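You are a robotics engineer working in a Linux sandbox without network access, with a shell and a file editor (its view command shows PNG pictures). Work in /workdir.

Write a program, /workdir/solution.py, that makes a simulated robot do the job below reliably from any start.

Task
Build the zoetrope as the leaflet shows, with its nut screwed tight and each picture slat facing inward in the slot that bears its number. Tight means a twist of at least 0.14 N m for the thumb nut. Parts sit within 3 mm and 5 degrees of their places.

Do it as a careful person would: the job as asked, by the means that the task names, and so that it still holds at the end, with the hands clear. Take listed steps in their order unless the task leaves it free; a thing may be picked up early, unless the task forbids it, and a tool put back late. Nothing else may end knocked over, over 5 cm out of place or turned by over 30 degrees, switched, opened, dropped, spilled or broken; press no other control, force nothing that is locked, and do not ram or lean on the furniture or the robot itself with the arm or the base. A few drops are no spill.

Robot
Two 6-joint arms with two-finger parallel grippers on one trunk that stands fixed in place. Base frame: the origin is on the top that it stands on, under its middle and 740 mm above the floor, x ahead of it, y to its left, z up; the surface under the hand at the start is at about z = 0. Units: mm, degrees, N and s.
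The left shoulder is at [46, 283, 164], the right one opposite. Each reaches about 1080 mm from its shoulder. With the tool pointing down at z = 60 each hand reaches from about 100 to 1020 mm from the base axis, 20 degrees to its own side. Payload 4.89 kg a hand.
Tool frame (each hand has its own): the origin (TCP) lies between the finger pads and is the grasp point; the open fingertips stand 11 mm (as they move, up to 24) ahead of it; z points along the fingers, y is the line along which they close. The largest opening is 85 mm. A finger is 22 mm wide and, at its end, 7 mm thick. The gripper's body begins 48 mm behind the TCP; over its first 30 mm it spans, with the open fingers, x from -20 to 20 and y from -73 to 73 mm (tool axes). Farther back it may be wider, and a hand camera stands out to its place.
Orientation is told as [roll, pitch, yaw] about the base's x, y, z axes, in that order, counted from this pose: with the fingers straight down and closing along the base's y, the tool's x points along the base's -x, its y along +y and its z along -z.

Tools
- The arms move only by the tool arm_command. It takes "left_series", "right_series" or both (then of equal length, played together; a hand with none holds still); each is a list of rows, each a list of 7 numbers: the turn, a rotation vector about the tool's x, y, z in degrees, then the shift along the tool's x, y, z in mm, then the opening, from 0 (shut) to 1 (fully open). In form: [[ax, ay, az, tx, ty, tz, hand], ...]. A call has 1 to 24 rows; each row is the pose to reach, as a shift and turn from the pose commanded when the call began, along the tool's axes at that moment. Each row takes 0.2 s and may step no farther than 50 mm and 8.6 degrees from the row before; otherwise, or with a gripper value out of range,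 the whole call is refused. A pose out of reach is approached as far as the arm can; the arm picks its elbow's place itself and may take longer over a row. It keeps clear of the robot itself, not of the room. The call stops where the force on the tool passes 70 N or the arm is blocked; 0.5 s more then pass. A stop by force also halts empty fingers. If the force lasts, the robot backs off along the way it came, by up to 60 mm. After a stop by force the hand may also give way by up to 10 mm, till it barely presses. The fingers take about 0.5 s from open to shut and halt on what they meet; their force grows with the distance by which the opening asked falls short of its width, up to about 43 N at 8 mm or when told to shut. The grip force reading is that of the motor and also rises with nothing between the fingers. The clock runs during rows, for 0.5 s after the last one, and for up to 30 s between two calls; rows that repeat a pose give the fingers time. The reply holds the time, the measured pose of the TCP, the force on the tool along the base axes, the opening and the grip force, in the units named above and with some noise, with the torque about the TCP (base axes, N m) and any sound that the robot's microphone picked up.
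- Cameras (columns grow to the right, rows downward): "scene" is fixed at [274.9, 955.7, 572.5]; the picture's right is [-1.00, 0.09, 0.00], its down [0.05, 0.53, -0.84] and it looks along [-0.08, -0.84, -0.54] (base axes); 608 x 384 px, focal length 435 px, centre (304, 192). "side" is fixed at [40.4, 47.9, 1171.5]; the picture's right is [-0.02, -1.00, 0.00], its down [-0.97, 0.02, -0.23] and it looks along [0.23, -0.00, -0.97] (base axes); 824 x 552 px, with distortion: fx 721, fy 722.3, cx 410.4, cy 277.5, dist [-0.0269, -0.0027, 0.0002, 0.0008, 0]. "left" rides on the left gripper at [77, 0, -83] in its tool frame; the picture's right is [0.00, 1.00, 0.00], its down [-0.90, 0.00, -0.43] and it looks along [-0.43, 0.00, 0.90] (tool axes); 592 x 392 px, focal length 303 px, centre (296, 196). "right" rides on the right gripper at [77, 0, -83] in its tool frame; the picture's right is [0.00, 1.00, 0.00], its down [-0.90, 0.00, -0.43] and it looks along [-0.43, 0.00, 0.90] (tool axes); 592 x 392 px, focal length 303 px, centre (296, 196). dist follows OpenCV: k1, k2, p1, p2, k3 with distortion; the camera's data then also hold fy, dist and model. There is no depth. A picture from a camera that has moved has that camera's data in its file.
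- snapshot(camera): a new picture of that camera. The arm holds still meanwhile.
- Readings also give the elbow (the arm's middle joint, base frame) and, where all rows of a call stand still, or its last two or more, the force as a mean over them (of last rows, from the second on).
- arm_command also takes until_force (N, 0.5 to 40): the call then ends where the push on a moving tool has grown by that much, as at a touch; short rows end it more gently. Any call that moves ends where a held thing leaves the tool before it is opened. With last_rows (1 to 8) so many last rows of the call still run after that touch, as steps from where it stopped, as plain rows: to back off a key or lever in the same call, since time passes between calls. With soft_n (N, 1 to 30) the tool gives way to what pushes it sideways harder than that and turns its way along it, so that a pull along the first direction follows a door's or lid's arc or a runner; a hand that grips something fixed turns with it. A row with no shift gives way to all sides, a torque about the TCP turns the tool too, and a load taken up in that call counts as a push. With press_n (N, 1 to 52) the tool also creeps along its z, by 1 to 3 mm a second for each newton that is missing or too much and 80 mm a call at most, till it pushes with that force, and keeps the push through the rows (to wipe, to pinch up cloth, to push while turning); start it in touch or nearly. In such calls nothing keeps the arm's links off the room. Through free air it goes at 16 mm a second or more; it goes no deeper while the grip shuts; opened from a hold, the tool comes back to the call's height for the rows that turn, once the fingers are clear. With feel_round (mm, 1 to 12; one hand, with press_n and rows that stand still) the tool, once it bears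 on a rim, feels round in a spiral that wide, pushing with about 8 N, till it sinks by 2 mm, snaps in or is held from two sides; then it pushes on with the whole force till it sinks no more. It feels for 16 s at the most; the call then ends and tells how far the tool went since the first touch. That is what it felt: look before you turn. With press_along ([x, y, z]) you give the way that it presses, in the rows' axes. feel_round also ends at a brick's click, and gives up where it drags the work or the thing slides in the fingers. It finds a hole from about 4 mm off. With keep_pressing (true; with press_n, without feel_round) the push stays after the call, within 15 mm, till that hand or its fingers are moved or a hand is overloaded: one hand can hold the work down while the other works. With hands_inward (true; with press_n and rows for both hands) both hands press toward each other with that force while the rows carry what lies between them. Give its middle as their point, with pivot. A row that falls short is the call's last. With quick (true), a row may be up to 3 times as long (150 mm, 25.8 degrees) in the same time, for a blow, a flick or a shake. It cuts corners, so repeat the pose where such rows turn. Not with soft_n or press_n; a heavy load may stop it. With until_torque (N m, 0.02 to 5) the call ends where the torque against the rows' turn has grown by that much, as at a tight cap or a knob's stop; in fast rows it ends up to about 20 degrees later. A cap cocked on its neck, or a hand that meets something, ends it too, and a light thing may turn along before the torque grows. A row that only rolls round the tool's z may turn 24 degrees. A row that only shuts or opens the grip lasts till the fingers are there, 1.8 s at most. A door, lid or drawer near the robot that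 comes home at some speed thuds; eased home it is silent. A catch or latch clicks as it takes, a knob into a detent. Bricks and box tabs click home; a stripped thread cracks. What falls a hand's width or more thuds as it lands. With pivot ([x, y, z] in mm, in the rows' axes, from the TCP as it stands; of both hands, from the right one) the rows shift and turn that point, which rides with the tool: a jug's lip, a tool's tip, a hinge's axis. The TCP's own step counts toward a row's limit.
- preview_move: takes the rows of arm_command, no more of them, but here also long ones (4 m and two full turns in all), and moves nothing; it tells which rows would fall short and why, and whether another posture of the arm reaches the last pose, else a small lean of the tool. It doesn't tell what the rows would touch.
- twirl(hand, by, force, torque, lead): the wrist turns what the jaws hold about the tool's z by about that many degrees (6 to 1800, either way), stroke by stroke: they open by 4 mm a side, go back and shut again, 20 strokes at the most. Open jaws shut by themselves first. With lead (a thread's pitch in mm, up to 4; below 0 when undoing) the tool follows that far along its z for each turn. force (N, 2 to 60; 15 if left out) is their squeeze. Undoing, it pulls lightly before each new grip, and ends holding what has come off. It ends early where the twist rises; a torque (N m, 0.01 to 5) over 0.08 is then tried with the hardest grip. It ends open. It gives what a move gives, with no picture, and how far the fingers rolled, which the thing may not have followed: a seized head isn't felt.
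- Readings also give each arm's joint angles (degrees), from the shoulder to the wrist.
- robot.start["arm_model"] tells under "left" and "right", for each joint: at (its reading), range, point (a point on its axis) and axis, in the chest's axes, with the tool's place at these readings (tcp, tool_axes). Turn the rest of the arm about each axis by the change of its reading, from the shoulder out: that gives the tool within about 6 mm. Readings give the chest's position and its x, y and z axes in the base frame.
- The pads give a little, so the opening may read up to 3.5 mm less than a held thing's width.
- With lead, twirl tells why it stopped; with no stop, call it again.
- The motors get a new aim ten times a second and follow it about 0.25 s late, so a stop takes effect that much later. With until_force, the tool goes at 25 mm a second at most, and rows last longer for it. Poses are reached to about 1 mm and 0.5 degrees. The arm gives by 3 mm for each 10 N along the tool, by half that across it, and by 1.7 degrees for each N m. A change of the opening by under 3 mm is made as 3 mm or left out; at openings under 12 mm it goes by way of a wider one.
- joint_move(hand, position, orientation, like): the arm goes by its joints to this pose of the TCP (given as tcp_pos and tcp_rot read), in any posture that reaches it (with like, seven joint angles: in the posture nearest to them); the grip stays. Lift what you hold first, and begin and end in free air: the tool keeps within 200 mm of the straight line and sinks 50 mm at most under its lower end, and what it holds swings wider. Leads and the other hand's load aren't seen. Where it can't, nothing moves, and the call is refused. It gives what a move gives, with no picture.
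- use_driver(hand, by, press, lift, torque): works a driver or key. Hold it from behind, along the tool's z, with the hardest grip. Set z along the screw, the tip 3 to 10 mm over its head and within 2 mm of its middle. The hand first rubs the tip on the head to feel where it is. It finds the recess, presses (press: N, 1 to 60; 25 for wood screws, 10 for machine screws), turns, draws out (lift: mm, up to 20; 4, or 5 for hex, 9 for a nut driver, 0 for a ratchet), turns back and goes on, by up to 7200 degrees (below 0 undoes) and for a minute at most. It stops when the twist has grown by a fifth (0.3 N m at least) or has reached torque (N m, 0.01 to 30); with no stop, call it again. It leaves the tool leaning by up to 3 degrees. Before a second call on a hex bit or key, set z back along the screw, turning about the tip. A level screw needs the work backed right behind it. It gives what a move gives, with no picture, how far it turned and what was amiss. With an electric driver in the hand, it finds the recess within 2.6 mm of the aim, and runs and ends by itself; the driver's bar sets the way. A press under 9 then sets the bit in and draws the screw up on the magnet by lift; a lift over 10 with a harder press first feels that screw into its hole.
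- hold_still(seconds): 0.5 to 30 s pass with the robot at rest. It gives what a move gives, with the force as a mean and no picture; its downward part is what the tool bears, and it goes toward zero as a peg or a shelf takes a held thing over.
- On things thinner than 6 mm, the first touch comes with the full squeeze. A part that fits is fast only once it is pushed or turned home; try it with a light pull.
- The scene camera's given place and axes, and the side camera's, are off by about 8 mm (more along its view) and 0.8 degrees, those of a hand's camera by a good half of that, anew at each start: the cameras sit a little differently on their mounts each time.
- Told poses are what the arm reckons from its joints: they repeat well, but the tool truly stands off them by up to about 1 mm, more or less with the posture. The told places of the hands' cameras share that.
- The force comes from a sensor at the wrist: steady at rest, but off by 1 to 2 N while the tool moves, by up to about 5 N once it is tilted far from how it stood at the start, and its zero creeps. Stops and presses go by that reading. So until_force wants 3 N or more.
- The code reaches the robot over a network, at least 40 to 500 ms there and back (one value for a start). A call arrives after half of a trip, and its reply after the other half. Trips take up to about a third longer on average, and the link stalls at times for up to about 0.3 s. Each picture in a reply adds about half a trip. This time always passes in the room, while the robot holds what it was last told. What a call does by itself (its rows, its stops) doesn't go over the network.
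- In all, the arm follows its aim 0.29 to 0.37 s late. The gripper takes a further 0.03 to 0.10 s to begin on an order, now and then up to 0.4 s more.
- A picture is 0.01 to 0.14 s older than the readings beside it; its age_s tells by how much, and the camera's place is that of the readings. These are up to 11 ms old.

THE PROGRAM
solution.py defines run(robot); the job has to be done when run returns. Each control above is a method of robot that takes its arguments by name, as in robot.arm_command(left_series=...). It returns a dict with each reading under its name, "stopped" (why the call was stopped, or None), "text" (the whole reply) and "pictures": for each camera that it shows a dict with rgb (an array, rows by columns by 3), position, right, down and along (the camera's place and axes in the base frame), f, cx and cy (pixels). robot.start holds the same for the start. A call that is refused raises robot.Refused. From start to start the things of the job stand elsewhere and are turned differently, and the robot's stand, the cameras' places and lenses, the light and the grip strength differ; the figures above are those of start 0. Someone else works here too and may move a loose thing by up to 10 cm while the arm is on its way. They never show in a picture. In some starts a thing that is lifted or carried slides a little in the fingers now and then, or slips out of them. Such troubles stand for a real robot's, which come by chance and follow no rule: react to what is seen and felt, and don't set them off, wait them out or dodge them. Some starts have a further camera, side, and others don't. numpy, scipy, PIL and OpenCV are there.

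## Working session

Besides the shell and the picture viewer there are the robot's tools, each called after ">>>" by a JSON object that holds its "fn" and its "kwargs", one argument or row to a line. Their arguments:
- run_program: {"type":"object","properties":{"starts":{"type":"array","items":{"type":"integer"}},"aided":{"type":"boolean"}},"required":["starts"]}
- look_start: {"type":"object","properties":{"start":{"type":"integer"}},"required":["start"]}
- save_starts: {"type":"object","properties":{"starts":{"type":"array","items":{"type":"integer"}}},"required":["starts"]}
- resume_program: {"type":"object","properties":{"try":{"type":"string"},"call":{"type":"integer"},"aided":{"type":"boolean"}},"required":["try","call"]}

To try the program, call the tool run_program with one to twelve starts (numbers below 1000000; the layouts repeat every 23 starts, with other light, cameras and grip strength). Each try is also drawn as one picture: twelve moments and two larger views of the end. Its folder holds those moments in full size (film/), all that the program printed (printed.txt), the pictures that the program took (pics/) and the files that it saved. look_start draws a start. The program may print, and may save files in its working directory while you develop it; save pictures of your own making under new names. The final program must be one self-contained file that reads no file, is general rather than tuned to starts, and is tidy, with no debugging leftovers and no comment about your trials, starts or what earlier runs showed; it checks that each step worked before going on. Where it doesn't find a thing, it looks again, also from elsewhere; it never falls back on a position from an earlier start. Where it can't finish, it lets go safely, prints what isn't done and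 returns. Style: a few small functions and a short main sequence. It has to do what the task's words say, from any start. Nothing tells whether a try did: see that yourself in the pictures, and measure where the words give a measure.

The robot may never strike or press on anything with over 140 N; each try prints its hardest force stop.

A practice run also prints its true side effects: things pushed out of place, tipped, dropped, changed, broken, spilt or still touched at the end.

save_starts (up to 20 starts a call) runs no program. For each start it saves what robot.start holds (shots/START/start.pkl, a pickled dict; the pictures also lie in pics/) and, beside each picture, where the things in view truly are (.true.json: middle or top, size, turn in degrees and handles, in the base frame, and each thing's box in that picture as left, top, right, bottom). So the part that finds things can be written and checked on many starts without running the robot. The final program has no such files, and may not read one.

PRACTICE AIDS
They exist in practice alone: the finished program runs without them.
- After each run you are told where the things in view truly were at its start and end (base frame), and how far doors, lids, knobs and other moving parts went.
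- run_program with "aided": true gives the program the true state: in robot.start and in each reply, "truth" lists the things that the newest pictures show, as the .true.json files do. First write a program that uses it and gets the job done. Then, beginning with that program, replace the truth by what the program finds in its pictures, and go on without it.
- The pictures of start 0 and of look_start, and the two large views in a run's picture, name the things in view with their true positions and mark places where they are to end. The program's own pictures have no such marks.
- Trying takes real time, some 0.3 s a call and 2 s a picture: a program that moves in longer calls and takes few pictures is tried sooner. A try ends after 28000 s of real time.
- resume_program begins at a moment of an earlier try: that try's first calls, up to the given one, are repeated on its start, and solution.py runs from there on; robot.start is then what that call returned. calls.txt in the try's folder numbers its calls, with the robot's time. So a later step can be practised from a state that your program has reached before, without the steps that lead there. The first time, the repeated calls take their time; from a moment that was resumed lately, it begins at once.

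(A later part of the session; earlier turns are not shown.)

```bash
cd /workdir; cat runs/068_start285/log.txt | cut -c1-220 | head -120; wc -l src/*; ls runs | tail -15
```

```text
0 #0 STEP finding the parts
5 #6 chose get a view right [420.0 -170.0 380.0 -0.00 25.0 0.00] cost 0 room 189.6
7 #9 spot right rack right <[264.0 -122.8 0.00 0.00 0.00 0.00]> 0.85
7 #9 spot hoop right <[275.0 -355.8 0.00 0.00 0.00 0.00]> 0.90
12 #13 chose get a view left [420.0 300.0 380.0 -0.00 25.0 0.00] cost 0 room 189.6
14 #16 spot left rack left <[270.0 247.2 0.00 0.00 0.00 0.00]> 0.81
14 #16 spot drum left <[290.0 456.2 0.00 0.00 0.00 0.00]> 0.99
14 #16 spot foot left <[310.0 36.2 0.00 0.00 0.00 0.00]> 0.99
14 #16 spot collar left <[135.0 91.2 0.00 0.00 0.00 0.00]> 0.93
14 #16 spot nut left <[168.0 -14.8 0.00 0.00 0.00 0.00]> 1.00
14 #18 chose get a view left [310.0 36.2 150.0 -150.8 0.00 0.00] cost 0 room 54.0
25 #23 measure foot left <[301.6 35.0 0.00 0.00 0.00 0.00]> support 0.84 moved 8.46
25 #25 chose get a view left [301.6 35.0 150.0 -40.8 0.00 0.00] cost 0 room 53.9
30 #28 measure foot left <[308.2 34.0 0.00 0.00 0.00 0.00]> support 0.92 moved 6.70
30 #30 chose get a view left [308.2 34.0 150.0 69.2 0.00 0.00] cost 0 room 54.0
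35 #33 measure foot left <[306.9 40.3 0.00 0.00 0.00 0.00]> support 0.96 moved 6.43
35 #35 chose get a view left [333.8 -66.4 280.0 14.2 0.00 0.00] cost 0 room 98.8
40 #39 measure foot left <[310.7 37.8 0.00 0.00 0.00 0.00]> support 0.94 moved 4.60
40 #41 chose get a view left [420.2 26.7 280.0 -95.8 0.00 0.00] cost 0 room 94.4
44 #44 measure foot left <[303.8 32.5 0.00 0.00 0.00 0.00]> support 0.88 moved 8.75
44 #44 calibrate left foot <[305.3 36.8 0.00 0.00 0.00 0.00]> <[-1.34 -1.11 -4.14 -0.09 0.35 0.31]> 0.91 [0.04 0.04 0.05 0.03 0.05]
44 #46 chose get a view left [175.0 222.2 165.0 -0.00 0.00 0.00] cost 0 room 53.7
51 #52 chose get a view left [275.0 247.2 165.0 0.00 0.00 0.00] cost 0 room 53.7
53 #55 rack <[264.2 247.8 0.00 -0.05 0.00 0.00]> 0.65
58 #60 chose get a view right [305.3 36.8 150.0 -62.4 0.00 0.00] cost 0 room 53.9
63 #64 measure foot right <[308.3 41.2 0.00 0.00 0.00 0.00]> support 0.91 moved 5.28
63 #66 chose get a view right [308.3 41.2 150.0 47.6 0.00 0.00] cost 0 room 54.0
68 #69 measure foot right <[302.1 38.0 0.00 0.00 0.00 0.00]> support 0.95 moved 6.92
68 #71 chose get a view right [302.1 38.0 150.0 157.6 0.00 0.00] cost 0 room 54.0
73 #74 measure foot right <[307.1 32.3 0.00 0.00 0.00 0.00]> support 0.89 moved 7.56
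73 #76 chose get a view right [414.5 56.3 280.0 102.6 0.00 0.00] cost 0 room 116.3
78 #80 measure foot right <[302.9 33.5 0.00 0.00 0.00 0.00]> support 0.94 moved 4.40
78 #82 chose get a view right [317.1 142.5 280.0 -7.41 0.00 0.00] cost 0 room 121.5
84 #86 measure foot right <[305.0 40.4 0.00 0.00 0.00 0.00]> support 0.95 moved 7.22
84 #86 calibrate right foot <[306.3 37.0 0.00 0.00 0.00 0.00]> <[-3.94 1.78 1.85 0.20 -0.01 -0.01]> 0.91 [0.35 0.31 0.14 0.19 0.19]
84 #88 chose get a view right [169.0 -97.8 165.0 -0.00 0.00 0.00] cost 0 room 53.7
89 #94 chose get a view right [269.0 -122.8 165.0 0.00 0.00 0.00] cost 0 room 53.7
91 #97 rack <[265.6 -127.5 0.00 0.03 0.00 0.00]> 0.58
91 #97 STEP the collar
96 #102 chose take the collar left [135.0 91.2 24.5 -75.0 0.00 0.00] cost 1.33 room 18.5
96 #104 chose get a view left [135.0 91.2 114.5 -75.0 0.00 0.00] cost 0 room 32.1
102 #108 measure collar left <[131.3 89.8 0.00 0.00 0.00 0.00]> support 0.83 moved 3.92
108 #113 feel left [-0.01 0.08 -0.20 0.10 -0.30 0.10] [-0.10 0.10 0.10] None
108 #113 before closing [131.3 89.9 24.3 -74.9 -0.30 0.10] [-0.10 0.10 0.10]
109 #114 closed collar 34.8 33.7 [-0.30 0.10 0.40]
109 #115 pic closed
111 #117 pic lifted
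111 #119 chose put the collar on left [306.3 37.0 74.3 -75.0 0.00 0.00] cost 1.71 room 77.3
114 #121 reply arm_command [heard: thud stopped in row 2 (left hand): the held thing left the tool; the commanded pose is now the measured one]
114 #123 TROUBLE Trouble('the collar slipped out of the fingers') [0 0]
117 #124 feel left [-0.30 -0.10 -0.40 0.00 0.00 0.00] [-0.20 0.30 -0.50] None
117 #126 chose take the collar left [131.3 89.8 24.5 -75.0 0.00 0.00] cost 1.28 room 16.6
117 #128 chose get a view left [131.3 89.8 114.5 -75.0 0.00 0.00] cost 0 room 32.4
120 #131 measure collar left <[110.0 62.1 0.00 0.00 0.00 0.00]> support 0.23 moved 34.9
120 #133 chose get a view left [420.0 300.0 380.0 -0.00 25.0 0.00] cost 0 room 42.1
126 #137 spot collar left <[468.0 255.6 0.00 0.00 0.00 0.00]> 0.55
129 #141 chose get a view right [420.0 -170.0 380.0 -0.00 25.0 0.00] cost 0 room 97.6
131 #144 spot collar right <[102.0 -377.7 0.00 0.00 0.00 0.00]> 0.52
134 #148 chose get a view left [330.0 90.0 330.0 0.00 25.0 0.00] cost 0 room 83.8
138 #152 spot collar left <[492.0 59.2 0.00 0.00 0.00 0.00]> 0.43
142 #157 chose get a view right [330.0 50.0 330.0 0.00 25.0 0.00] cost 0 room 115.8
147 #161 spot collar right <[105.0 384.4 0.00 0.00 0.00 0.00]> 0.43
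152 #166 chose get a view left [360.0 330.0 350.0 -70.0 20.0 -0.00] cost 0 room 57.0
157 #170 spot collar left <[99.0 54.1 0.00 0.00 0.00 0.00]> 0.53
162 #175 chose get a view right [360.0 -280.0 350.0 70.0 20.0 0.00] cost 0 room 98.7
167 #179 spot collar right <[-57.0 -212.8 0.00 0.00 0.00 0.00]> 0.54
172 #184 chose get a view left [300.0 60.0 300.0 -150.0 10.0 0.00] cost 0 room 94.3
179 #188 spot collar left <[489.0 96.0 0.00 0.00 0.00 0.00]> 0.55
186 #193 chose get a view right [300.0 0.00 300.0 150.0 10.0 0.00] cost 0 room 119.9
192 #197 spot collar right <[513.0 297.9 0.00 0.00 0.00 0.00]> 0.53
192 #199 TROUBLE Trouble('the collar is nowhere to be seen') [0 0]
200 #204 chose take the collar left [131.3 89.8 24.5 -75.0 0.00 0.00] cost 1.28 room 16.6
200 #206 chose get a view left [131.3 89.8 114.5 -75.0 0.00 0.00] cost 0 room 32.3
207 #210 measure collar left <[110.4 62.5 0.00 0.00 0.00 0.00]> support 0.21 moved 34.4
207 #212 chose get a view left [420.0 300.0 380.0 -0.00 25.0 0.00] cost 0 room 42.1
213 #216 spot collar left <[483.0 148.4 0.00 0.00 0.00 0.00]> 0.52
216 #220 chose get a view right [420.0 -170.0 380.0 -0.00 25.0 0.00] cost 0 room 97.6
218 #223 spot collar right <[102.0 -374.3 0.00 0.00 0.00 0.00]> 0.58
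221 #227 chose get a view left [330.0 90.0 330.0 0.00 25.0 0.00] cost 0 room 83.8
226 #231 spot collar left <[489.0 68.0 0.00 0.00 0.00 0.00]> 0.44
231 #236 chose get a view right [330.0 50.0 330.0 0.00 25.0 0.00] cost 0 room 115.8
235 #240 spot collar right <[102.0 384.6 0.00 0.00 0.00 0.00]> 0.44
240 #245 chose get a view left [360.0 330.0 350.0 -70.0 20.0 -0.00] cost 0 room 57.0
245 #249 spot collar left <[99.0 54.4 0.00 0.00 0.00 0.00]> 0.55
250 #254 chose get a view right [360.0 -280.0 350.0 70.0 20.0 0.00] cost 0 room 98.7
255 #258 spot collar right <[-54.0 -215.4 0.00 0.00 0.00 0.00]> 0.60
260 #263 chose get a view left [300.0 60.0 300.0 -150.0 10.0 0.00] cost 0 room 94.3
267 #267 spot collar left <[489.0 93.8 0.00 0.00 0.00 0.00]> 0.55
274 #272 chose get a view right [300.0 0.00 300.0 150.0 10.0 0.00] cost 0 room 119.9
281 #276 spot collar right <[489.0 96.5 0.00 0.00 0.00 0.00]> 0.46
281 #278 TROUBLE Trouble('the collar is nowhere to be seen') [0 0]
289 #283 chose take the collar left [131.3 89.8 24.5 -75.0 0.00 0.00] cost 1.28 room 16.6
289 #285 chose get a view left [131.3 89.8 114.5 -75.0 0.00 0.00] cost 0 room 32.3
295 #289 measure collar left <[109.6 62.7 0.00 0.00 0.00 0.00]> support 0.17 moved 34.8
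295 #291 chose get a view left [420.0 300.0 380.0 -0.00 25.0 0.00] cost 0 room 42.1
302 #295 spot collar left <[483.0 150.4 0.00 0.00 0.00 0.00]> 0.49
304 #299 chose get a view right [420.0 -170.0 380.0 -0.00 25.0 0.00] cost 0 room 97.6
307 #302 spot collar right <[102.0 -374.9 0.00 0.00 0.00 0.00]> 0.55
310 #306 chose get a view left [330.0 90.0 330.0 0.00 25.0 0.00] cost 0 room 83.8
314 #310 spot collar left <[492.0 58.9 0.00 0.00 0.00 0.00]> 0.42
319 #315 chose get a view right [330.0 50.0 330.0 0.00 25.0 0.00] cost 0 room 115.8
323 #319 spot collar right <[252.0 -68.0 0.00 0.00 0.00 0.00]> 0.42
328 #324 chose get a view left [360.0 330.0 350.0 -70.0 20.0 -0.00] cost 0 room 57.0
333 #328 spot collar left <[99.0 56.2 0.00 0.00 0.00 0.00]> 0.55
338 #333 chose get a view right [360.0 -280.0 350.0 70.0 20.0 0.00] cost 0 room 98.7
343 #337 spot collar right <[-54.0 -215.6 0.00 0.00 0.00 0.00]> 0.57
348 #342 chose get a view left [300.0 60.0 300.0 -150.0 10.0 0.00] cost 0 room 94.3
355 #346 spot collar left <[489.0 93.8 0.00 0.00 0.00 0.00]> 0.56
362 #351 chose get a view right [300.0 0.00 300.0 150.0 10.0 0.00] cost 0 room 119.9
369 #355 spot collar right <[477.0 325.7 0.00 0.00 0.00 0.00]> 0.49
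369 #357 TROUBLE Trouble('the collar is nowhere to be seen') [0 0]
377 #362 chose take the collar left [131.3 89.8 24.5 -75.0 0.00 0.00] cost 1.28 room 16.6
377 #364 chose get a view left [131.3 89.8 114.5 -75.0 0.00 0.00] cost 0 room 32.3
384 #368 measure collar left <[109.9 62.8 0.00 0.00 0.00 0.00]> support 0.19 moved 34.5
384 #370 chose get a view left [420.0 300.0 380.0 -0.00 25.0 0.00] cost 0 room 42.1
390 #374 spot collar left <[84.0 46.4 0.00 0.00 0.00 0.00]> 0.49
393 #378 chose get a view right [420.0 -170.0 380.0 -0.00 25.0 0.00] cost 0 room 97.6
395 #381 spot collar right <[102.0 -379.9 0.00 0.00 0.00 0.00]> 0.52
398 #385 chose get a view left [330.0 90.0 330.0 0.00 25.0 0.00] cost 0 room 83.8
402 #389 spot collar left <[486.0 77.6 0.00 0.00 0.00 0.00]> 0.44
   68 src/collect.py
   60 src/debug.py
   92 src/p1_geometry.py
  161 src/p2_models.py
  205 src/p3_vision.py
  126 src/p4_hand.py
  199 src/p5_bench.py
  744 src/p6_job.py
   47 src/p7_main.py
 1702 total
066_start260
066_start261
067_start254
068_start276
068_start277
068_start278
068_start279
068_start280
068_start281
068_start282
068_start283
068_start284
068_start285
068_start286
068_start287
```

```bash
cd /workdir; cat src/p1_geometry.py src/p2_models.py src/p3_vision.py
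```

```text
"""Builds the zoetrope: collar, drum and thumb nut on the spindle, twelve slats in their slots, hoop on top.

Only the hand cameras are used. Parts are found by matching edge models to the pictures.
Units: mm, degrees, N. A hand's pose is [x, y, z, yaw, pitch, roll]; a frame is a 4 x 4 matrix.
"""
import heapq
from collections import namedtuple
from copy import copy
from functools import partial
from itertools import product

import cv2
import numpy as np
from numpy.linalg import inv, norm
from scipy.optimize import linear_sum_assignment
from scipy.spatial.transform import Rotation


class Trouble(Exception):
    """A step did not work."""


# ---------------------------------------------------------------- geometry

DOWN = np.diag([-1.0, 1.0, -1.0, 1.0])


def frame(x=0, y=0, z=0, yaw=0, pitch=0, roll=0):
    matrix = np.eye(4)
    matrix[:3, :3] = Rotation.from_euler("ZYX", [yaw, pitch, roll], degrees=True).as_matrix()
    matrix[:3, 3] = x, y, z
    return matrix


def tool_frame(pose):
    return frame(*pose) @ DOWN


def carry(matrix, points):
    return points @ matrix[:3, :3].T + matrix[:3, 3]


def wrap(angle):
    return (angle + 180) % 360 - 180


def yaw_of(matrix):
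    return np.degrees(np.arctan2(matrix[1, 0], matrix[0, 0]))


def tilt_of(matrix):
    return np.degrees(np.arccos(np.clip(matrix[2, 2], -1, 1)))


def apart(a, b):
    return norm(a[:3, 3] - b[:3, 3])


def raised(pose, height):
    return pose + [0, 0, height, 0, 0, 0]


def box(x, y, z, radius=0):
    """A solid as (frame, half sizes, radius of its upright edges), from three spans."""
    spans = np.array([x, y, z], float)
    return frame(*spans.mean(1)), np.ptp(spans, axis=1) / 2, radius


def cylinder(radius, z):
    return box((-radius, radius), (-radius, radius), z, radius)


def placed(matrix, solids):
    return [(matrix @ local, half, radius) for local, half, radius in solids]


def corners(solid):
    matrix, half, radius = solid
    angle = np.radians(np.arange(9, 360, 18))
    out = np.column_stack([np.cos(angle), np.sin(angle)])
    rim = np.sign(out) * (half[:2] - radius) + radius * out
    return carry(matrix, np.array([(x, y, z) for x, y in rim for z in (-half[2], half[2])]))


def distance(solid, points):
    """How far the nearest of the points is from the solid; below zero inside it."""
    matrix, half, radius = solid
    x, y, z = (np.abs((points - matrix[:3, 3]) @ matrix[:3, :3]) - half + [radius, radius, 0]).T
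    side = np.hypot(np.maximum(x, 0), np.maximum(y, 0)) + np.minimum(np.maximum(x, y), 0) - radius
    return np.min(np.hypot(np.maximum(side, 0), np.maximum(z, 0)) + np.minimum(np.maximum(side, z), 0))


# ---------------------------------------------------------------- what the parts look like

COLOURS = np.log([(.93, .33, .33), (.97, .53, .27), (1.04, .81, .26), (.75, .86, .34), (.36, .72, .42),
                  (.26, .74, .82), (.24, .56, .90), (.34, .47, 1.08), (.54, .41, 1.04), (.75, .36, .85),
                  (.94, .39, .67), (.64, .45, .37)])  # of the numbers 1 to 12, against cream
# A tint weighs the step in log colour from inside an edge to outside it; a clear edge gives 1 or more.
DARK, BROWN, RED = np.array([1., 1., 1.]), np.array([-3., 3.7, 0.]), np.array([-2., 2., 0.])
BRASS, STEEL, SLATE = np.array([0., -2.5, 2.5]), np.array([7., 0., -7.]), np.array([2.5, 0., -1.])


def edge(points, along, outward, tint, wall=0):
    """Rows of [point, tangent, outward normal, tint, height of the wall below that may stand in its way]."""
    columns = np.broadcast_arrays(points, along, outward, tint)
    return np.column_stack([*columns, np.full(len(points), wall)]).astype(float)


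def ring(radius, z, tint, count=48, wall=0, at=(0, 0), inward=False):
    angle = 2 * np.pi * (np.arange(count) + .5) / count
    out = np.column_stack([np.cos(angle), np.sin(angle), 0 * angle])
    return edge(radius * out + [*at, z], np.cross([0, 0, 1], out), -out if inward else out, tint, wall)


def line(a, b, outward, tint, count, wall=0):
    a, b = np.array(a, float), np.array(b, float)
    return edge(a + np.outer((np.arange(count) + 1) / (count + 1), b - a), (b - a) / norm(b - a), outward, tint, wall)


def rectangle(x, y, z, tint, counts, wall=0):
    return np.vstack([line((s * x, -y, z), (s * x, y, z), (s, 0, 0), tint, counts[0], wall) for s in (-1, 1)]
                     + [line((-x, s * y, z), (x, s * y, z), (0, s, 0), tint, counts[1], wall) for s in (-1, 1)])


def turned(edges, matrix):
    turn = matrix[:3, :3].T
    return np.hstack([carry(matrix, edges[:, :3]), edges[:, 3:6] @ turn, edges[:, 6:9] @ turn, edges[:, 9:]])


def against_cream(number):
    colour = COLOURS[number - 1]
    return -2.5 * colour / (colour @ colour)


def hue(number):
    """A tint that gives 1 for that number's colour and 0 for any grey."""
    colour = COLOURS[number - 1] - COLOURS[number - 1].mean()
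    return colour / (colour @ colour)


def slot(number, radius=86, z=6):
    """In the drum's frame: where that number's slat stands, its x pointing outward."""
    return frame(yaw=30 - 30 * number) @ frame(radius, 0, z)


def drum_edges():
    discs = [turned(ring(12.1, 0, against_cream(n), 16), slot(n, 57.25)) for n in range(1, 13)]
    slots = [turned(rectangle(2.2, 18.3, 0, DARK, (5, 1)), slot(n, 86.3, 19.6)) for n in range(1, 13)]
    return np.vstack(discs + slots)


def band_edge(tint, count):
    """Where a slat's coloured band meets the cream field below it."""
    return line((-2, -17.5, 65.7), (-2, 17.5, 65.7), (0, 0, -1), tint, count)


def slat_edges(number=None):
    """The picture side, which faces -x."""
    band = against_cream(number) if number else np.array([.7, 1., 1.])
    parts = [band_edge(band, 10), line((-2, -17.5, 94), (-2, 17.5, 94), (0, 0, 1), -DARK - (band - band.mean()), 10)]
    for s in (-1, 1):
        parts.append(line((-2, s * 17.5, 65.7), (-2, s * 17.5, 94), (0, s, 0), band.mean() - band, 8))
        parts.append(line((-2, s * 17.5, 22), (-2, s * 17.5, 65.7), (0, s, 0), -DARK, 12))
    return np.vstack(parts)


# A stray is a slat that has fallen over. Its frame lies in the middle of its underside.
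LYING = frame(z=2, pitch=90) @ frame(z=-47.5)  # the slat's frame in it, face up and its top toward +x
STRAY_OUTLINE = rectangle(47.5, 18, 4, SLATE, (8, 14), wall=4)


def stray_picture(number):
    parts = [band_edge(against_cream(number), 8), line((-2, -17.5, 94), (-2, 17.5, 94), (0, 0, 1), -hue(number), 4)]
    for s in (-1, 1):
        parts.append(line((-2, s * 17.5, 65.7), (-2, s * 17.5, 94), (0, s, 0), -hue(number), 5))
        parts.append(line((-2, s * 17.5, 22), (-2, s * 17.5, 65.7), (0, s, 0), -DARK, 5))
    return np.vstack([turned(np.vstack(parts), LYING), STRAY_OUTLINE[STRAY_OUTLINE[:, 0] < -33]])


EDGES = {
    "foot": ring(74.7, 9, BROWN, 96, wall=2),
    "collar": np.vstack([ring(18.3, 14, STEEL, 32), ring(5.2, 14, DARK, 16)]),
    "nut": ring(15, 16.5, BRASS, 32, wall=13),
    "drum": drum_edges(),
    "hoop": np.vstack([ring(96.8, 19.5, RED, 64, wall=21), ring(81.2, 21, RED, 64, wall=4, inward=True)]),
    "rack": rectangle(109, 57.5, 20, BROWN, (12, 22), wall=20),
}
RACK_SLOTS = [frame(x, y, 5) for x in (-95, 0, 95) for y in (-32, 32)]
RACK_FRONT = np.vstack([EDGES["rack"]] + [turned(slat_edges()[::2], place) for place in RACK_SLOTS])
DRUM_OUTLINE = np.vstack([ring(96, 19.6, DARK, 36, wall=19.6), ring(74, 6, -DARK, 36), ring(14, 26, BRASS, 8, wall=20)])


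# ---------------------------------------------------------------- what takes up room

def points_of(*edges):
    return np.vstack(edges)[:, :3]


def rings(*circles, at=(0, 0)):
    return points_of(*(ring(radius, z, DARK, int(radius * .7) + 4, at=at) for radius, z in circles))


def grid(*axes):
    return np.array(np.meshgrid(*axes), float).reshape(3, -1).T


SURFACE = {
    "foot": rings((75, 11), (60, 20), (42, 30), (24, 38), (24, 50), *((5, z) for z in range(58, 101, 7))),
    "collar": rings((18, 14), (18, 5)),
    "nut": rings((15, 16), (15, 5), (4, 19)),
    "drum": rings((96, 20), (96, 10), (96, 0), (78, 20), (14, 26)),
    "hoop": rings((97, 20), (97, 0), (80, 20), (80, 0)),
    "rack": np.vstack([points_of(rectangle(109, 57.5, 20, DARK, (14, 28))),
                       grid(np.linspace(-109, 109, 13), np.linspace(-57.5, 57.5, 7), [20])]),
    "slat": np.vstack([grid([-2, 2], range(-18, 19, 6), [0, 95]), grid([-2, 2], [-18, 18], range(7, 95, 8))]),
}
SOLID = {
    "foot": [cylinder(75, (0, 20)), cylinder(24, (0, 50)), cylinder(5, (0, 100))],
    "collar": [cylinder(18, (0, 14))], "nut": [cylinder(15, (0, 19))],
    "drum": [cylinder(96, (0, 20))], "hoop": [cylinder(97, (0, 20))],
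    "rack": [box((-109, 109), (-57.5, 57.5), (0, 20))], "slat": [box((-2, 2), (-18, 18), (0, 95))],
}
SURFACE["stray"], SOLID["stray"] = carry(LYING, SURFACE["slat"]), placed(LYING, SOLID["slat"])
STRAY_SWEEP = box((-47.5, 47.5), (-18, 18), (4, 26))  # what stands in here stops a sliding stray
FIXTURES = np.vstack([
    grid(range(-45, 76, 10), range(-35, 36, 10), range(5, 116, 22)),  # the camera mast's clamp
    rings((50, 10), (50, 30), *((30, z) for z in range(130, 500, 20))),  # the mast
    *(rings(*((78, z) for z in range(10, 250, 25)), at=(60, y)) for y in (-420, 420)),  # the arms' bases
])
LEAFLET_SIDE = grid([450], range(-250, 431, 20), range(0, 261, 20)) @ [[1, 0, 0], [0, 1, 0], [.6, 0, 1]]
HAND_BODY = [box((-20, 20), (-73, 73), (-78, -48)), cylinder(44, (-140, -78)), cylinder(58, (-300, -140)),
             box((-65, -30), (-25, 25), (-125, -80)), box((30, 94), (-16, 16), (-104, -70))]
SHOULDER = cylinder(80, (0, 210))


def fingers(gap):
    half = gap / 2
    tip = finger_tip(gap)
    return [box((-x, x), (side * inner, side * outer), z) for side in (-1, 1) for x, inner, outer, z in (
        (11, half, half + 8, (tip - 38, tip)), (11, half, half + 15, (tip - 45, tip - 18)),
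        (18, half, half + 24, (-48, tip - 38)), (18, half, half / 2 + 48, (-48, tip / 2 - 44)))]


def finger_tip(gap):
    """How far ahead of the TCP the fingertips stand at that opening."""
    return np.sqrt(57 ** 2 - (gap / 2 - 7) ** 2) - 33.2


def kind_of(name):
    """Slats go by their numbers, other things by their names."""
    return "slat" if isinstance(name, int) else name.split()[-1]


# ---------------------------------------------------------------- seeing

CAMERA = frame(76.84, 0, -83.14, 90, 0, -25.55)  # in the tool's frame
MOUNT_PLAY = np.array([5, 5, 7, .5, .5, .5])  # how far a camera may sit off, in its own axes
ON_TABLE = np.array([20, 20, 0, 10, 0, 0])  # how far a fit may move a thing: x, y, z, yaw, pitch, roll


class View:
    """A hand camera's picture in log colour, with a mask of what is hidden."""

    def __init__(self, hand, picture, screens):
        self.hand, self.focal = hand, picture["f"]
        self.centre = np.array([picture["cx"], picture["cy"]]) - .5
        axes = Rotation.from_matrix(np.transpose([picture[k] for k in ("right", "down", "along")])).as_matrix()
        self.tool = hand.tool()
        self.tool[:3, :3] = axes @ CAMERA[:3, :3].T
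        self.image = np.log(cv2.GaussianBlur(picture["rgb"].astype(np.float32), (0, 0), .7) + 6)
        self.fingers = self.mask(placed(self.tool, fingers(hand.read("finger_gap"))))
        self.hidden = self.fingers | self.mask(screens)

    def unscreened(self):
        """The same picture, for what isn't behind the slats."""
        view = copy(self)
        view.hidden = self.fingers
        return view

    def eye(self):
        return (self.tool @ CAMERA @ self.hand.mount)[:3, 3]

    def project(self, points, mount=None):
        local = carry(inv(self.tool @ CAMERA @ (self.hand.mount if mount is None else mount)), points)
        return self.focal * local[..., :2] / np.maximum(local[..., 2:], 5) + self.centre

    def mask(self, solids):
        mask = np.zeros(self.image.shape[:2], np.uint8)
        for solid in solids:
            cv2.fillConvexPoly(mask, cv2.convexHull(self.project(corners(solid)).round().astype(np.int32)), 1)
        mask[[0, -1]] = mask[:, [0, -1]] = 1
        return cv2.dilate(mask, np.ones((7, 7), np.uint8)) > 0

    def lookup(self, table, pixels):
        column, row = np.moveaxis(pixels.round().astype(int), -1, 0)
        return table[np.clip(row, 0, table.shape[0] - 1), np.clip(column, 0, table.shape[1] - 1)]

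    def sample(self, pixels):
        return cv2.remap(self.image, pixels.astype(np.float32), None, cv2.INTER_LINEAR, borderMode=cv2.BORDER_REPLICATE)

    def colour(self, points):
        """The median log colour at those of the points that show, or None."""
        pixels = self.project(points)
        shown = ~self.lookup(self.hidden, pixels)
        return np.median(self.lookup(self.image, pixels[shown]), 0) if shown.mean() > .5 else None


def outline(edges, eye):
    """The edges' points as seen from the eye: where a wall faces it, the foot of that wall."""
    facing = ((eye[..., None, :] - edges[:, :3]) * edges[:, 6:9]).sum(-1) > 0
    return edges[:, :3] - (facing * edges[:, 12])[..., None] * [0, 0, 1]


def scan(view, edges, base, shifts, width):
    """For each shift of the base frame, the share of the edges that the picture bears out."""
    edges = turned(edges, base)
    points = outline(edges, view.eye() - shifts) + shifts[:, None]
    inner, outer = (view.project(points + side * width * edges[:, 6:9]) for side in (-1, 1))
    shown = ~view.lookup(view.hidden, inner) & ~view.lookup(view.hidden, outer)
    step = ((view.lookup(view.image, outer) - view.lookup(view.image, inner)) * edges[:, 9:12]).sum(-1)
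    return (np.clip(step, -.5, 1) * shown).sum(1) / np.maximum(shown.sum(1), .5 * len(edges))


def search(view, edges, base, span, step, yaws=(0,), allowed=None):
    """The best matching frame within a span (x, y) of the base frame, and its score."""
    axes = [np.arange(-reach, reach + .1, step) for reach in span]
    shifts = np.array(np.meshgrid(*axes, [0])).reshape(3, -1).T
    if allowed:
        shifts = shifts[allowed(shifts + base[:3, 3])]
    best = -1, base
    for yaw in yaws:
        for part in np.array_split(shifts, len(shifts) // 2000 + 1) if len(shifts) else ():
            scores = scan(view, edges, base @ frame(yaw=yaw), part, max(1.5, .9 * step))
            if scores.max() > best[0]:
                best = scores.max(), frame(*part[scores.argmax()]) @ base @ frame(yaw=yaw)
    return best


def match(view, edges, matrix, reach):
    """Pairs each visible model point with the clearest fitting edge within reach (pixels) along its normal."""
    points = outline(edges, carry(inv(matrix), view.eye()))
    pixels, ahead, beyond = (view.project(carry(matrix, points + shift)) for shift in (0, edges[:, 3:6], edges[:, 6:9]))
    along = (ahead - pixels) / norm(ahead - pixels, axis=1, keepdims=True)
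    normal = along[:, ::-1] * [-1, 1]
    normal *= np.sign(((beyond - pixels) * normal).sum(1, keepdims=True))
    offsets = np.arange(-reach - 1, reach + 1.1, .25)
    across = pixels[:, None] + offsets[:, None] * normal[:, None]
    profile = sum(view.sample(across + side * along[:, None]) for side in (-1, 0, 1)) / 3
    slope = ((profile[:, 8:] - profile[:, :-8]) * edges[:, None, 9:12]).sum(-1)
    peak = np.clip(slope.argmax(1), 1, slope.shape[1] - 2)
    before, top, after = (slope[np.arange(len(peak)), peak + k] for k in (-1, 0, 1))
    offset = offsets[4:][peak] + .125 * (before - after) / np.minimum(before - 2 * top + after, -1e-6)
    shown = ~view.lookup(view.hidden, pixels)
    good = shown & (top > .25) & (top >= before) & (top >= after)
    return points[good], (pixels + offset[:, None] * normal)[good], normal[good], shown.sum()


def fit(views, edges, start, freedom, reach=6, tune=False):
    """Moves a model from its start until it lies on edges within reach (pixels); with tune, the camera's mount too.

    Returns the frame and the share of the visible model points that lie on an edge.
    """
    hand = views[0].hand
    scale = np.r_[freedom, MOUNT_PLAY * tune]
    free = np.flatnonzero(scale)
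    state = np.zeros(12)

    def misses(state, pairs):
        matrix, mount = start @ frame(*state[:6]), frame(*state[6:]) if tune else hand.mount
        return np.concatenate([((view.project(carry(matrix, points), mount) - pixels) * normals).sum(1)
                               for view, (points, pixels, normals, _) in zip(views, pairs)])

    for reach in [r for r in (20, 14, 10, 6, 4, 2.5, 2) if r <= reach]:
        if tune:
            hand.mount = frame(*state[6:])
        pairs = [match(view, edges, start @ frame(*state[:6]), reach) for view in views]
        for _ in range(4):
            miss = misses(state, pairs)
            slopes = np.transpose([(misses(state + .01 * np.eye(12)[k], pairs) - miss) / .01 for k in free])
            weighted = slopes.T / (1 + (miss / (reach / 4)) ** 2)
            prior = scale[free] ** -2.0
            state[free] -= np.linalg.solve(weighted @ slopes + np.diag(prior), weighted @ miss + prior * state[free])
    if tune:
        hand.mount = frame(*state[6:])
    shown = max(sum(pair[3] for pair in pairs), .3 * len(edges) * len(views))
    return start @ frame(*state[:6]), (np.abs(misses(state, pairs)) < 1).sum() / shown


def unlikeness(colour):
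    """How far a log colour, taken against cream, is from each number's colour."""
    difference = colour - COLOURS
    return norm(difference - .7 * difference.mean(1, keepdims=True), axis=1)


def number_drum(view, drum):
    """Turns the drum's frame by whole slots until each disc has its number's colour."""
    cream = view.colour(carry(drum, ring(36, 6, DARK)[:, :3]))
    discs = [view.colour(carry(drum @ slot(n, 57.25), ring(10, 0, DARK, 16)[:, :3])) for n in range(1, 13)]
    costs = np.r_[0, np.full(11, .6)]  # on scant evidence the numbering stays
    for k, colour in enumerate(discs):
        if colour is not None and cream is not None:
            costs += np.roll(np.minimum(unlikeness(colour - cream), .6), -k)
    return drum @ frame(yaw=30 * costs.argmin())


def band_colour(views, slat):
    """The log colour, against the cream below it, where the slat's band should be; zero if that doesn't show."""
    patches = [carry(slat, grid([-2], (-14, -12, 12, 14), zs)) for zs in (range(70, 91, 4), range(48, 63, 3))]
    colours = [band - cream for view in views for band, cream in [map(view.colour, patches)]
               if band is not None and cream is not None]
    return np.mean(colours, 0) if colours else np.zeros(3)


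def shows_hole(view, nut):
    hole, face = (view.colour(carry(nut, rings((radius, 19)))) for radius in (2, 7))
    return hole is not None and face is not None and (face - hole).mean() > .45


def see_tipped(views, number, slat):
    """The frame of a slat near that one which has tipped sideways but still stands, and how sure that is."""
    middle = frame(z=47.5)
    edges = turned(stray_picture(number), inv(LYING @ middle))
    starts = [(*search(view, turned(edges, frame(roll=roll)), frame(*(slat @ middle)[:2, 3], height, yaw_of(slat)),
                       (39, 120), 3, (-10, 0, 10)), roll)
              for view in views for roll in range(-120, 121, 10) if roll for height in (25, 40, 55)]
    fits = [fit(views, edges, start @ frame(roll=roll), np.full(6, 20), 10)
            for _, start, roll in sorted(starts, key=lambda start: -start[0])[:12]]
    standing = [(tipped, support) for found, support in fits for tipped in [found @ inv(middle)]
                if abs(tipped[2, 0]) < .2 and tilt_of(tipped) > 6 and carry(tipped, SURFACE["slat"])[:, 2].min() > -8
                and unlikeness(band_colour(views, tipped))[number - 1] < .35]
    return max(standing, key=lambda found: found[1], default=(slat, 0))


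def fit_stray(views, number, start):
    """From a rough frame: how sure it is that the slat lies there, its frame, and whether it lies face up."""
    found, support = fit(views, STRAY_OUTLINE, fit(views, STRAY_OUTLINE, start, np.full(6, 20))[0], np.full(6, 20))
    for end in (found, found @ frame(yaw=180)):
        if band_colour(views, end @ LYING) @ hue(number) > .45:
            found, support = fit(views, stray_picture(number), end, np.full(6, 20))
            return support + .15, found, True
    return support, found, False


def see_stray(views, number, place):
    """The best such fit round a place: flat ones are tried first, then ever steeper ones."""
    fits = []
    for slope, height in ((0, 12), (25, 35), (-25, 35), (50, 50), (-50, 50)):
        for view, edges in product(views, (STRAY_OUTLINE, stray_picture(number))):
            start = search(view, turned(edges[::2], frame(pitch=slope)), frame(*place[:2, 3], height), (140, 140), 4,
                           range(0, 360, 8), lambda points: ~view.lookup(view.hidden, view.project(points)))[1]
            fits.append(fit_stray(views, number, start @ frame(pitch=slope)))
            note("stray", slope, fits[-1][2], fits[-1][1], fits[-1][0])
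        best = max(fits, key=lambda found: found[0])
        if best[0] > .75:
            break
    return best
```

```bash
cd /workdir; cat src/p4_hand.py src/p5_bench.py
```

```text
# ---------------------------------------------------------------- moving

def waypoints(start, poses, step, turn):
    """Poses along straight lines, no more than step (mm) and turn (degrees) apart."""
    path = []
    for pose in poses:
        change = pose - start
        count = int(max(1, np.ceil(norm(change[:3]) / step), np.ceil(np.abs(change[3:]).sum() / turn)))
        path += [start + change * (k + 1) / count for k in range(count)]
        start = pose
    return path


class Hand:
    """One arm with its gripper and camera. Both hands share the newest readings, and where each load slipped."""

    def __init__(self, robot, side, readings, slips):
        self.robot, self.side, self.readings, self.slips = robot, side, readings, slips
        self.sign = 1 if side == "left" else -1
        self.base = np.array([60, 420 * self.sign, 164])
        self.rest = np.array([520, 350, 380, 0, 0, 0] if side == "left" else [450, -300, 380, 0, 0, 0], float)
        self.mount, self.calibrated = np.eye(4), False  # how the camera sits off its usual place
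        self.gap = 85  # the opening asked for
        self.load = self.grip = None  # what it holds, and that thing's frame in the tool's

    def read(self, name):
        return self.readings[f"{self.side}_{name}"]

    def pose(self):
        """The measured pose; its yaw counts whole turns as the last joint does."""
        roll, pitch, yaw = self.read("tcp_rot")
        joints = self.read("joint angles")
        turned_to = self.sign * (joints[6] - joints[0])
        return np.array([*self.read("tcp_pos"), turned_to + wrap(yaw - turned_to), pitch, roll])

    def tool(self):
        return tool_frame(self.pose())

    def wrist(self, tool):
        """Where the wrist is from the arm's base, seen from above, with the tool in that frame."""
        return (carry(tool, np.array([0, 0, -242])) - self.base)[:2]

    def heading(self, tool):
        """Where the arm then points."""
        x, y = self.wrist(tool)
        return np.degrees(np.arctan2(y, x) + self.sign * np.arcsin(127 / max(np.hypot(x, y), 127)))

    def pose_for(self, tool):
        """The pose of a tool frame, with the yaw that the last joint can take."""
        yaw, pitch, roll = Rotation.from_matrix((tool @ DOWN)[:3, :3]).as_euler("ZYX", degrees=True)
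        heading = self.heading(tool)
        return np.array([*tool[:3, 3], heading + wrap(yaw - heading), pitch, roll])

    def twist(self, pose):
        return abs(pose[3] - self.heading(tool_frame(pose)))

    def width(self):
        """The widest that the fingers will stand on the next move."""
        return max(self.gap, self.read("finger_gap"))

    def solids(self, pose, gap):
        tool = tool_frame(pose)
        shoulder = frame(*self.base, self.heading(tool) - 90 * self.sign, 90)
        return placed(tool, fingers(gap) + HAND_BODY), placed(shoulder, [SHOULDER])

    def rows(self, origin, path):
        rows = [np.zeros(7)]
        for pose in path:
            step = inv(tool_frame(origin)) @ tool_frame(pose)
            turn = Rotation.from_matrix(step[:3, :3]).as_rotvec(degrees=True)
            if norm(turn - rows[-1][:3]) > 180:  # the same turn, counted on past half a turn
                turn -= 360 * turn / norm(turn)
            rows.append(np.r_[turn, step[:3, 3], self.gap / 85])
        return {f"{self.side}_series": [row.tolist() for row in rows[1:]]}

    def call(self, control, **arguments):
        reply = getattr(self.robot, control)(**arguments)
        self.readings.update(reply)
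        return reply["stopped"]

    def reaches(self, poses):
        rows = self.rows(self.pose(), waypoints(self.pose(), poses, 400, 80))
        return "every row is in reach" in self.robot.preview_move(**rows)["text"]

    def move(self, *poses, step=45):
        """Through free air, a step (mm) to a row; anything else is trouble."""
        origin = self.pose()
        path = waypoints(origin, poses, step, 8.4)
        for part in (path[first:first + 20] for first in range(0, len(path), 20)):
            stopped = self.call("arm_command", **self.rows(origin, part))
            origin = part[-1]
            self.check_load()
            if stopped:
                raise Trouble(f"the {self.side} arm stopped: {stopped}")
        if np.abs(self.pose() - poses[-1]).max() > 5:
            raise Trouble(f"the {self.side} arm fell short of its aim")

    def feel(self, pose, force, step=10):
        """Slowly toward a pose; True if it touched something on the way."""
        path = waypoints(self.pose(), [pose], step, 4)
        stopped = self.call("arm_command", **self.rows(self.pose(), path), until_force=force)
        note("feel", self.side, self.pose() - pose, self.read("ft_force"), stopped)
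        self.check_load()
        return bool(stopped)

    def stay(self, **manner):
        return self.call("arm_command", **self.rows(self.pose(), [self.pose()] * 3), **manner)

    def set_gap(self, gap):
        self.gap = gap
        self.stay()

    def release(self, gap):
        self.load = self.grip = None
        self.set_gap(gap)

    def holds(self, name):
        return abs(self.read("finger_gap") - GRIPS[kind_of(name)].width) < 2.5

    def check_load(self):
        if self.load and not self.holds(self.load):
            name, self.load = self.load, None
            self.slips[name] = self.tool()
            raise Trouble(f"the {kind_of(name)} slipped out of the fingers")


# ---------------------------------------------------------------- the bench: where things are, and how to get there

Grip = namedtuple("Grip", "width opening")  # the fingers' gap when they hold it, and when they pass it
GRIPS = {"collar": Grip(35, 52), "nut": Grip(29.5, 44), "drum": Grip(27.5, 48), "hoop": Grip(16.5, 40),
         "slat": Grip(4, 20), "stray": Grip(35.5, 47)}
ROUGH = dict(EDGES, foot=EDGES["foot"][::3], drum=DRUM_OUTLINE, hoop=EDGES["hoop"][::2])
LOOKOUTS = {"left": [(420, 300, 380, 0, 25), (330, 90, 330, 0, 25), (360, 330, 350, -70, 20), (300, 60, 300, -150, 10)],
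            "right": [(420, -170, 380, 0, 25), (330, 50, 330, 0, 25), (360, -280, 350, 70, 20), (300, 0, 300, 150, 10)]}


class Bench:
    def __init__(self, robot):
        self.robot = robot
        readings, self.slips = dict(robot.start), {}
        self.hands = self.left, self.right = [Hand(robot, side, readings, self.slips) for side in ("left", "right")]
        self.things = {}  # name: frame; of a thing in a hand, where it was taken from
        self.built = []  # the parts that are put together
        self.missing = None  # the slat that is not in its rack

    def put(self, name, matrix):
        """Notes where a thing is; what is built moves as one."""
        if name in self.built:
            shift = matrix @ inv(self.things[name])
            self.things.update({part: shift @ self.things[part] for part in self.built})
        self.things[name] = matrix

    def holder(self, name):
        return next((hand for hand in self.hands if hand.load == name), None)

    def standing(self, ignore=()):
        return [(kind_of(name), matrix) for name, matrix in self.things.items()
                if name not in (*ignore, self.missing) and not self.holder(name)]

    def other(self, hand):
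        return self.right if hand is self.left else self.left

    def surfaces(self, ignore=()):
        return np.vstack([[9999, 0, 0]] + [carry(matrix, SURFACE[kind]) for kind, matrix in self.standing(ignore)])

    def fixtures(self):
        """What else to keep clear of. The leaflet's side begins beyond the foot, and beyond a stray."""
        free = max(carry(self.things.get(name, np.eye(4)), SURFACE[name])[:, 0].max() for name in ("foot", "stray"))
        return np.vstack([FIXTURES, LEAFLET_SIDE + [max(free - LEAFLET_SIDE[0, 0], 0), 0, 0]])

    def clearance(self, hand, poses, gap=None, ignore=(), lifts=(0,)):
        """The least room that the hand, its load and the arm's shoulder have at these poses, raised by each lift."""
        things = self.surfaces(ignore)
        everything = np.vstack([things, self.fixtures()])
        least = np.inf
        for pose in (raised(pose, lift) for pose in poses for lift in lifts):
            body, shoulder = hand.solids(pose, hand.width() if gap is None else gap)
            body += placed(tool_frame(pose) @ hand.grip, SOLID[kind_of(hand.load)]) if hand.load else []
            near = np.vstack([[9999, 0, 0], everything[norm(everything - pose[:3], axis=1) < 260]])
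            least = min(least, distance(shoulder[0], things), *(distance(solid, near) for solid in body))
        return least

    def crossing(self, hand, target, floor, upright):
        """Up, across and down: the lowest way with room to spare, or at least as much as it begins with; else None."""
        start, best = hand.pose(), None
        for height in floor + np.arange(0, 300, 25):
            up, over = (raised(pose, height - pose[2]) for pose in (start, target))
            way = [up, *(np.r_[pose[:4], 0, 0] for pose in (up, over) if upright), over]
            room = self.clearance(hand, waypoints(up, way, 20, 15))
            if best is None or room > best[0] + 3:
                best = room, [start, *way, target]
            if room > 22 or height > 330:
                break
        room, way = best
        if room > 3 or room > self.clearance(hand, way[1:2]) - 1:
            return [pose for before, pose in zip(way, way[1:-1])
                    if min(norm(pose - before), norm(pose - target)) > 1] + [target]

    def route(self, hand, target):
        """A way that the arm can go, or None. If need be the hand crosses upright, or below its target."""
        for floor, upright in product((max(hand.pose()[2], target[2]), hand.pose()[2]), (False, True)):
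            way = self.crossing(hand, target, floor, upright)
            if way and hand.reaches(way):
                return way

    def go(self, hand, target):
        way = self.route(hand, target)
        if way is None:
            raise Trouble(f"there is no clear way for the {hand.side} hand")
        for pose in way:  # leg by leg: an arm that has fallen short of one must not go on with the next
            hand.move(pose)

    def park(self, hand):
        if norm(hand.pose()[:3] - hand.rest[:3]) > 10:
            self.go(hand, np.r_[hand.rest[:4], hand.pose()[4:] if hand.load else (0, 0)])

    def make_way(self, hand):
        if self.other(hand).load != "stray":
            self.park(self.other(hand))

    def travel(self, hand, target):
        self.make_way(hand)
        self.go(hand, target)

    def choose(self, options, room, what):
        """The cheapest of (cost, hand, poses, ...) that has room and is in reach; tight ones count as dearer."""
        queue = [(option[0], k, None, option) for k, option in enumerate(options)
                 if all(option[1].twist(pose) < 166 for pose in option[2])]
        heapq.heapify(queue)
        while queue:
            cost, k, space, option = heapq.heappop(queue)
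            hand, poses = option[1:3]
            if space is None:
                space = room(hand, poses)
                if space > 2:
                    heapq.heappush(queue, (cost + 3 * max(0, 12 - space), k, space, option))
                continue
            self.make_way(hand)
            if hand.reaches([raised(poses[0], 100), *poses, raised(poses[-1], 100)]) and self.route(hand, poses[0]):
                note("chose", what, hand.side, poses[0], "cost", cost, "room", space)
                return option[1:]
            note("unreachable", hand.side, poses)
        raise Trouble(f"there is no way to {what}")

    def look(self, hand):
        picture = self.robot.snapshot(camera=hand.side)["pictures"][hand.side]
        slats = [placed(matrix, SOLID[kind])[0] for kind, matrix in self.standing() if kind == "slat"]
        return View(hand, picture, slats)

    def look_from(self, hand, poses):
        """A picture from the first of these poses that will do."""
        options = [(5 * k, hand, [hand.pose_for(tool_frame(pose))]) for k, pose in enumerate(poses)]
        _, (pose,) = self.choose(options, self.clearance, "get a view")
        self.travel(hand, pose)
        return self.look(hand)

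    def measure(self, view, name, span=40):
        """Updates a thing's frame from a picture, if it shows near where it was; tells whether it did."""
        kind, found = kind_of(name), self.things[name]
        if kind == "slat":
            found, support = fit([view.unscreened()], slat_edges(name), found, [5, 5, 0, 0, 0, 0])
        else:
            found = search(view, ROUGH[kind], found, (span, span), 3)[1]
            found = search(view, ROUGH[kind], found, (3, 3), 1)[1]
            if kind == "drum":
                found = number_drum(view, search(view, EDGES[kind], found, (2, 2), 2, range(-14, 16, 2))[1])
            freedom = [20, 20, 0 if view.hand.calibrated else 10, 10 * (kind == "drum"), 0, 0]
            found, support = fit([view], EDGES[kind], found, freedom, 6 if view.hand.calibrated else 20)
            found[2, 3] = self.things[name][2, 3]
        note("measure", name, view.hand.side, found, "support", support, "moved", apart(found, self.things[name]))
        if support > .4:
            self.put(name, found)
        return support > .4

    def spot(self, view, name):
        """Looks for a thing all over the table in one picture; tells whether it is there."""
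        kind, built = kind_of(name), name in self.built
        taken = [(matrix, SOLID[other][0]) for other, matrix in self.standing(self.built if built else [name])
                 if other in ("drum", "rack", "foot")]

        def allowed(points):
            free = (norm(points[:, :2], axis=1) > 55) & (np.abs(points[:, 1]) < 680)  # not on the camera mast
            for matrix, (_, half, radius) in taken:
                local = np.abs(carry(inv(matrix), points)[:, :2])
                free &= norm(local, axis=1) > radius if radius else (local > half[:2]).any(1)
            return free & (np.sign(points[:, 1] - 85) == view.hand.sign if kind == "rack" else True)

        step = {"collar": 3, "nut": 4, "rack": 6}.get(kind, 5)
        middle = frame(240, view.eye()[1], self.things[name][2, 3] if built else 0)
        yaws = range(-20, 21, 5) if kind == "rack" else (0,)
        score, found = search(view, ROUGH[kind], middle, (300, 420), step, yaws, allowed)
        note("spot", name, view.hand.side, found, score)
        if score > {"collar": .72, "nut": .8}.get(kind, .6):
            self.put(name, found)
            return True
        return False

    def find(self, name, hands):
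        """Looks for a thing from one lookout after another."""
        if kind_of(name) == "slat":
            self.missing = name
            raise Trouble(f"slat {name} is not in its rack")
        for poses in zip(*(LOOKOUTS[hand.side] for hand in hands)):
            for hand, pose in zip(hands, poses):
                if self.spot(self.look_from(hand, [np.r_[pose, 0]]), name):
                    return
        raise Trouble(f"the {name} is nowhere to be seen")

    def nearest_hands(self, name, loads=()):
        """The hands that are free or hold one of these loads, the one on the thing's side first."""
        side = self.things[name][1, 3] - 40
        return sorted((hand for hand in self.hands if hand.load in (None, *loads)), key=lambda hand: -hand.sign * side)

    def inspect(self, hand, name, viewpoints):
        """Measures a thing from close by, searching for it if it is no longer there; returns the picture."""
        for _ in range(3):
            before = self.things[name]
            view = self.look_from(hand, viewpoints(before))
            if not self.measure(view, name):
                self.find(name, sorted(self.nearest_hands(name, ["nut"]), key=lambda other: other is not hand))
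            elif apart(before, self.things[name]) < 25:
                return view
        raise Trouble(f"the {name} can't be made out")
```

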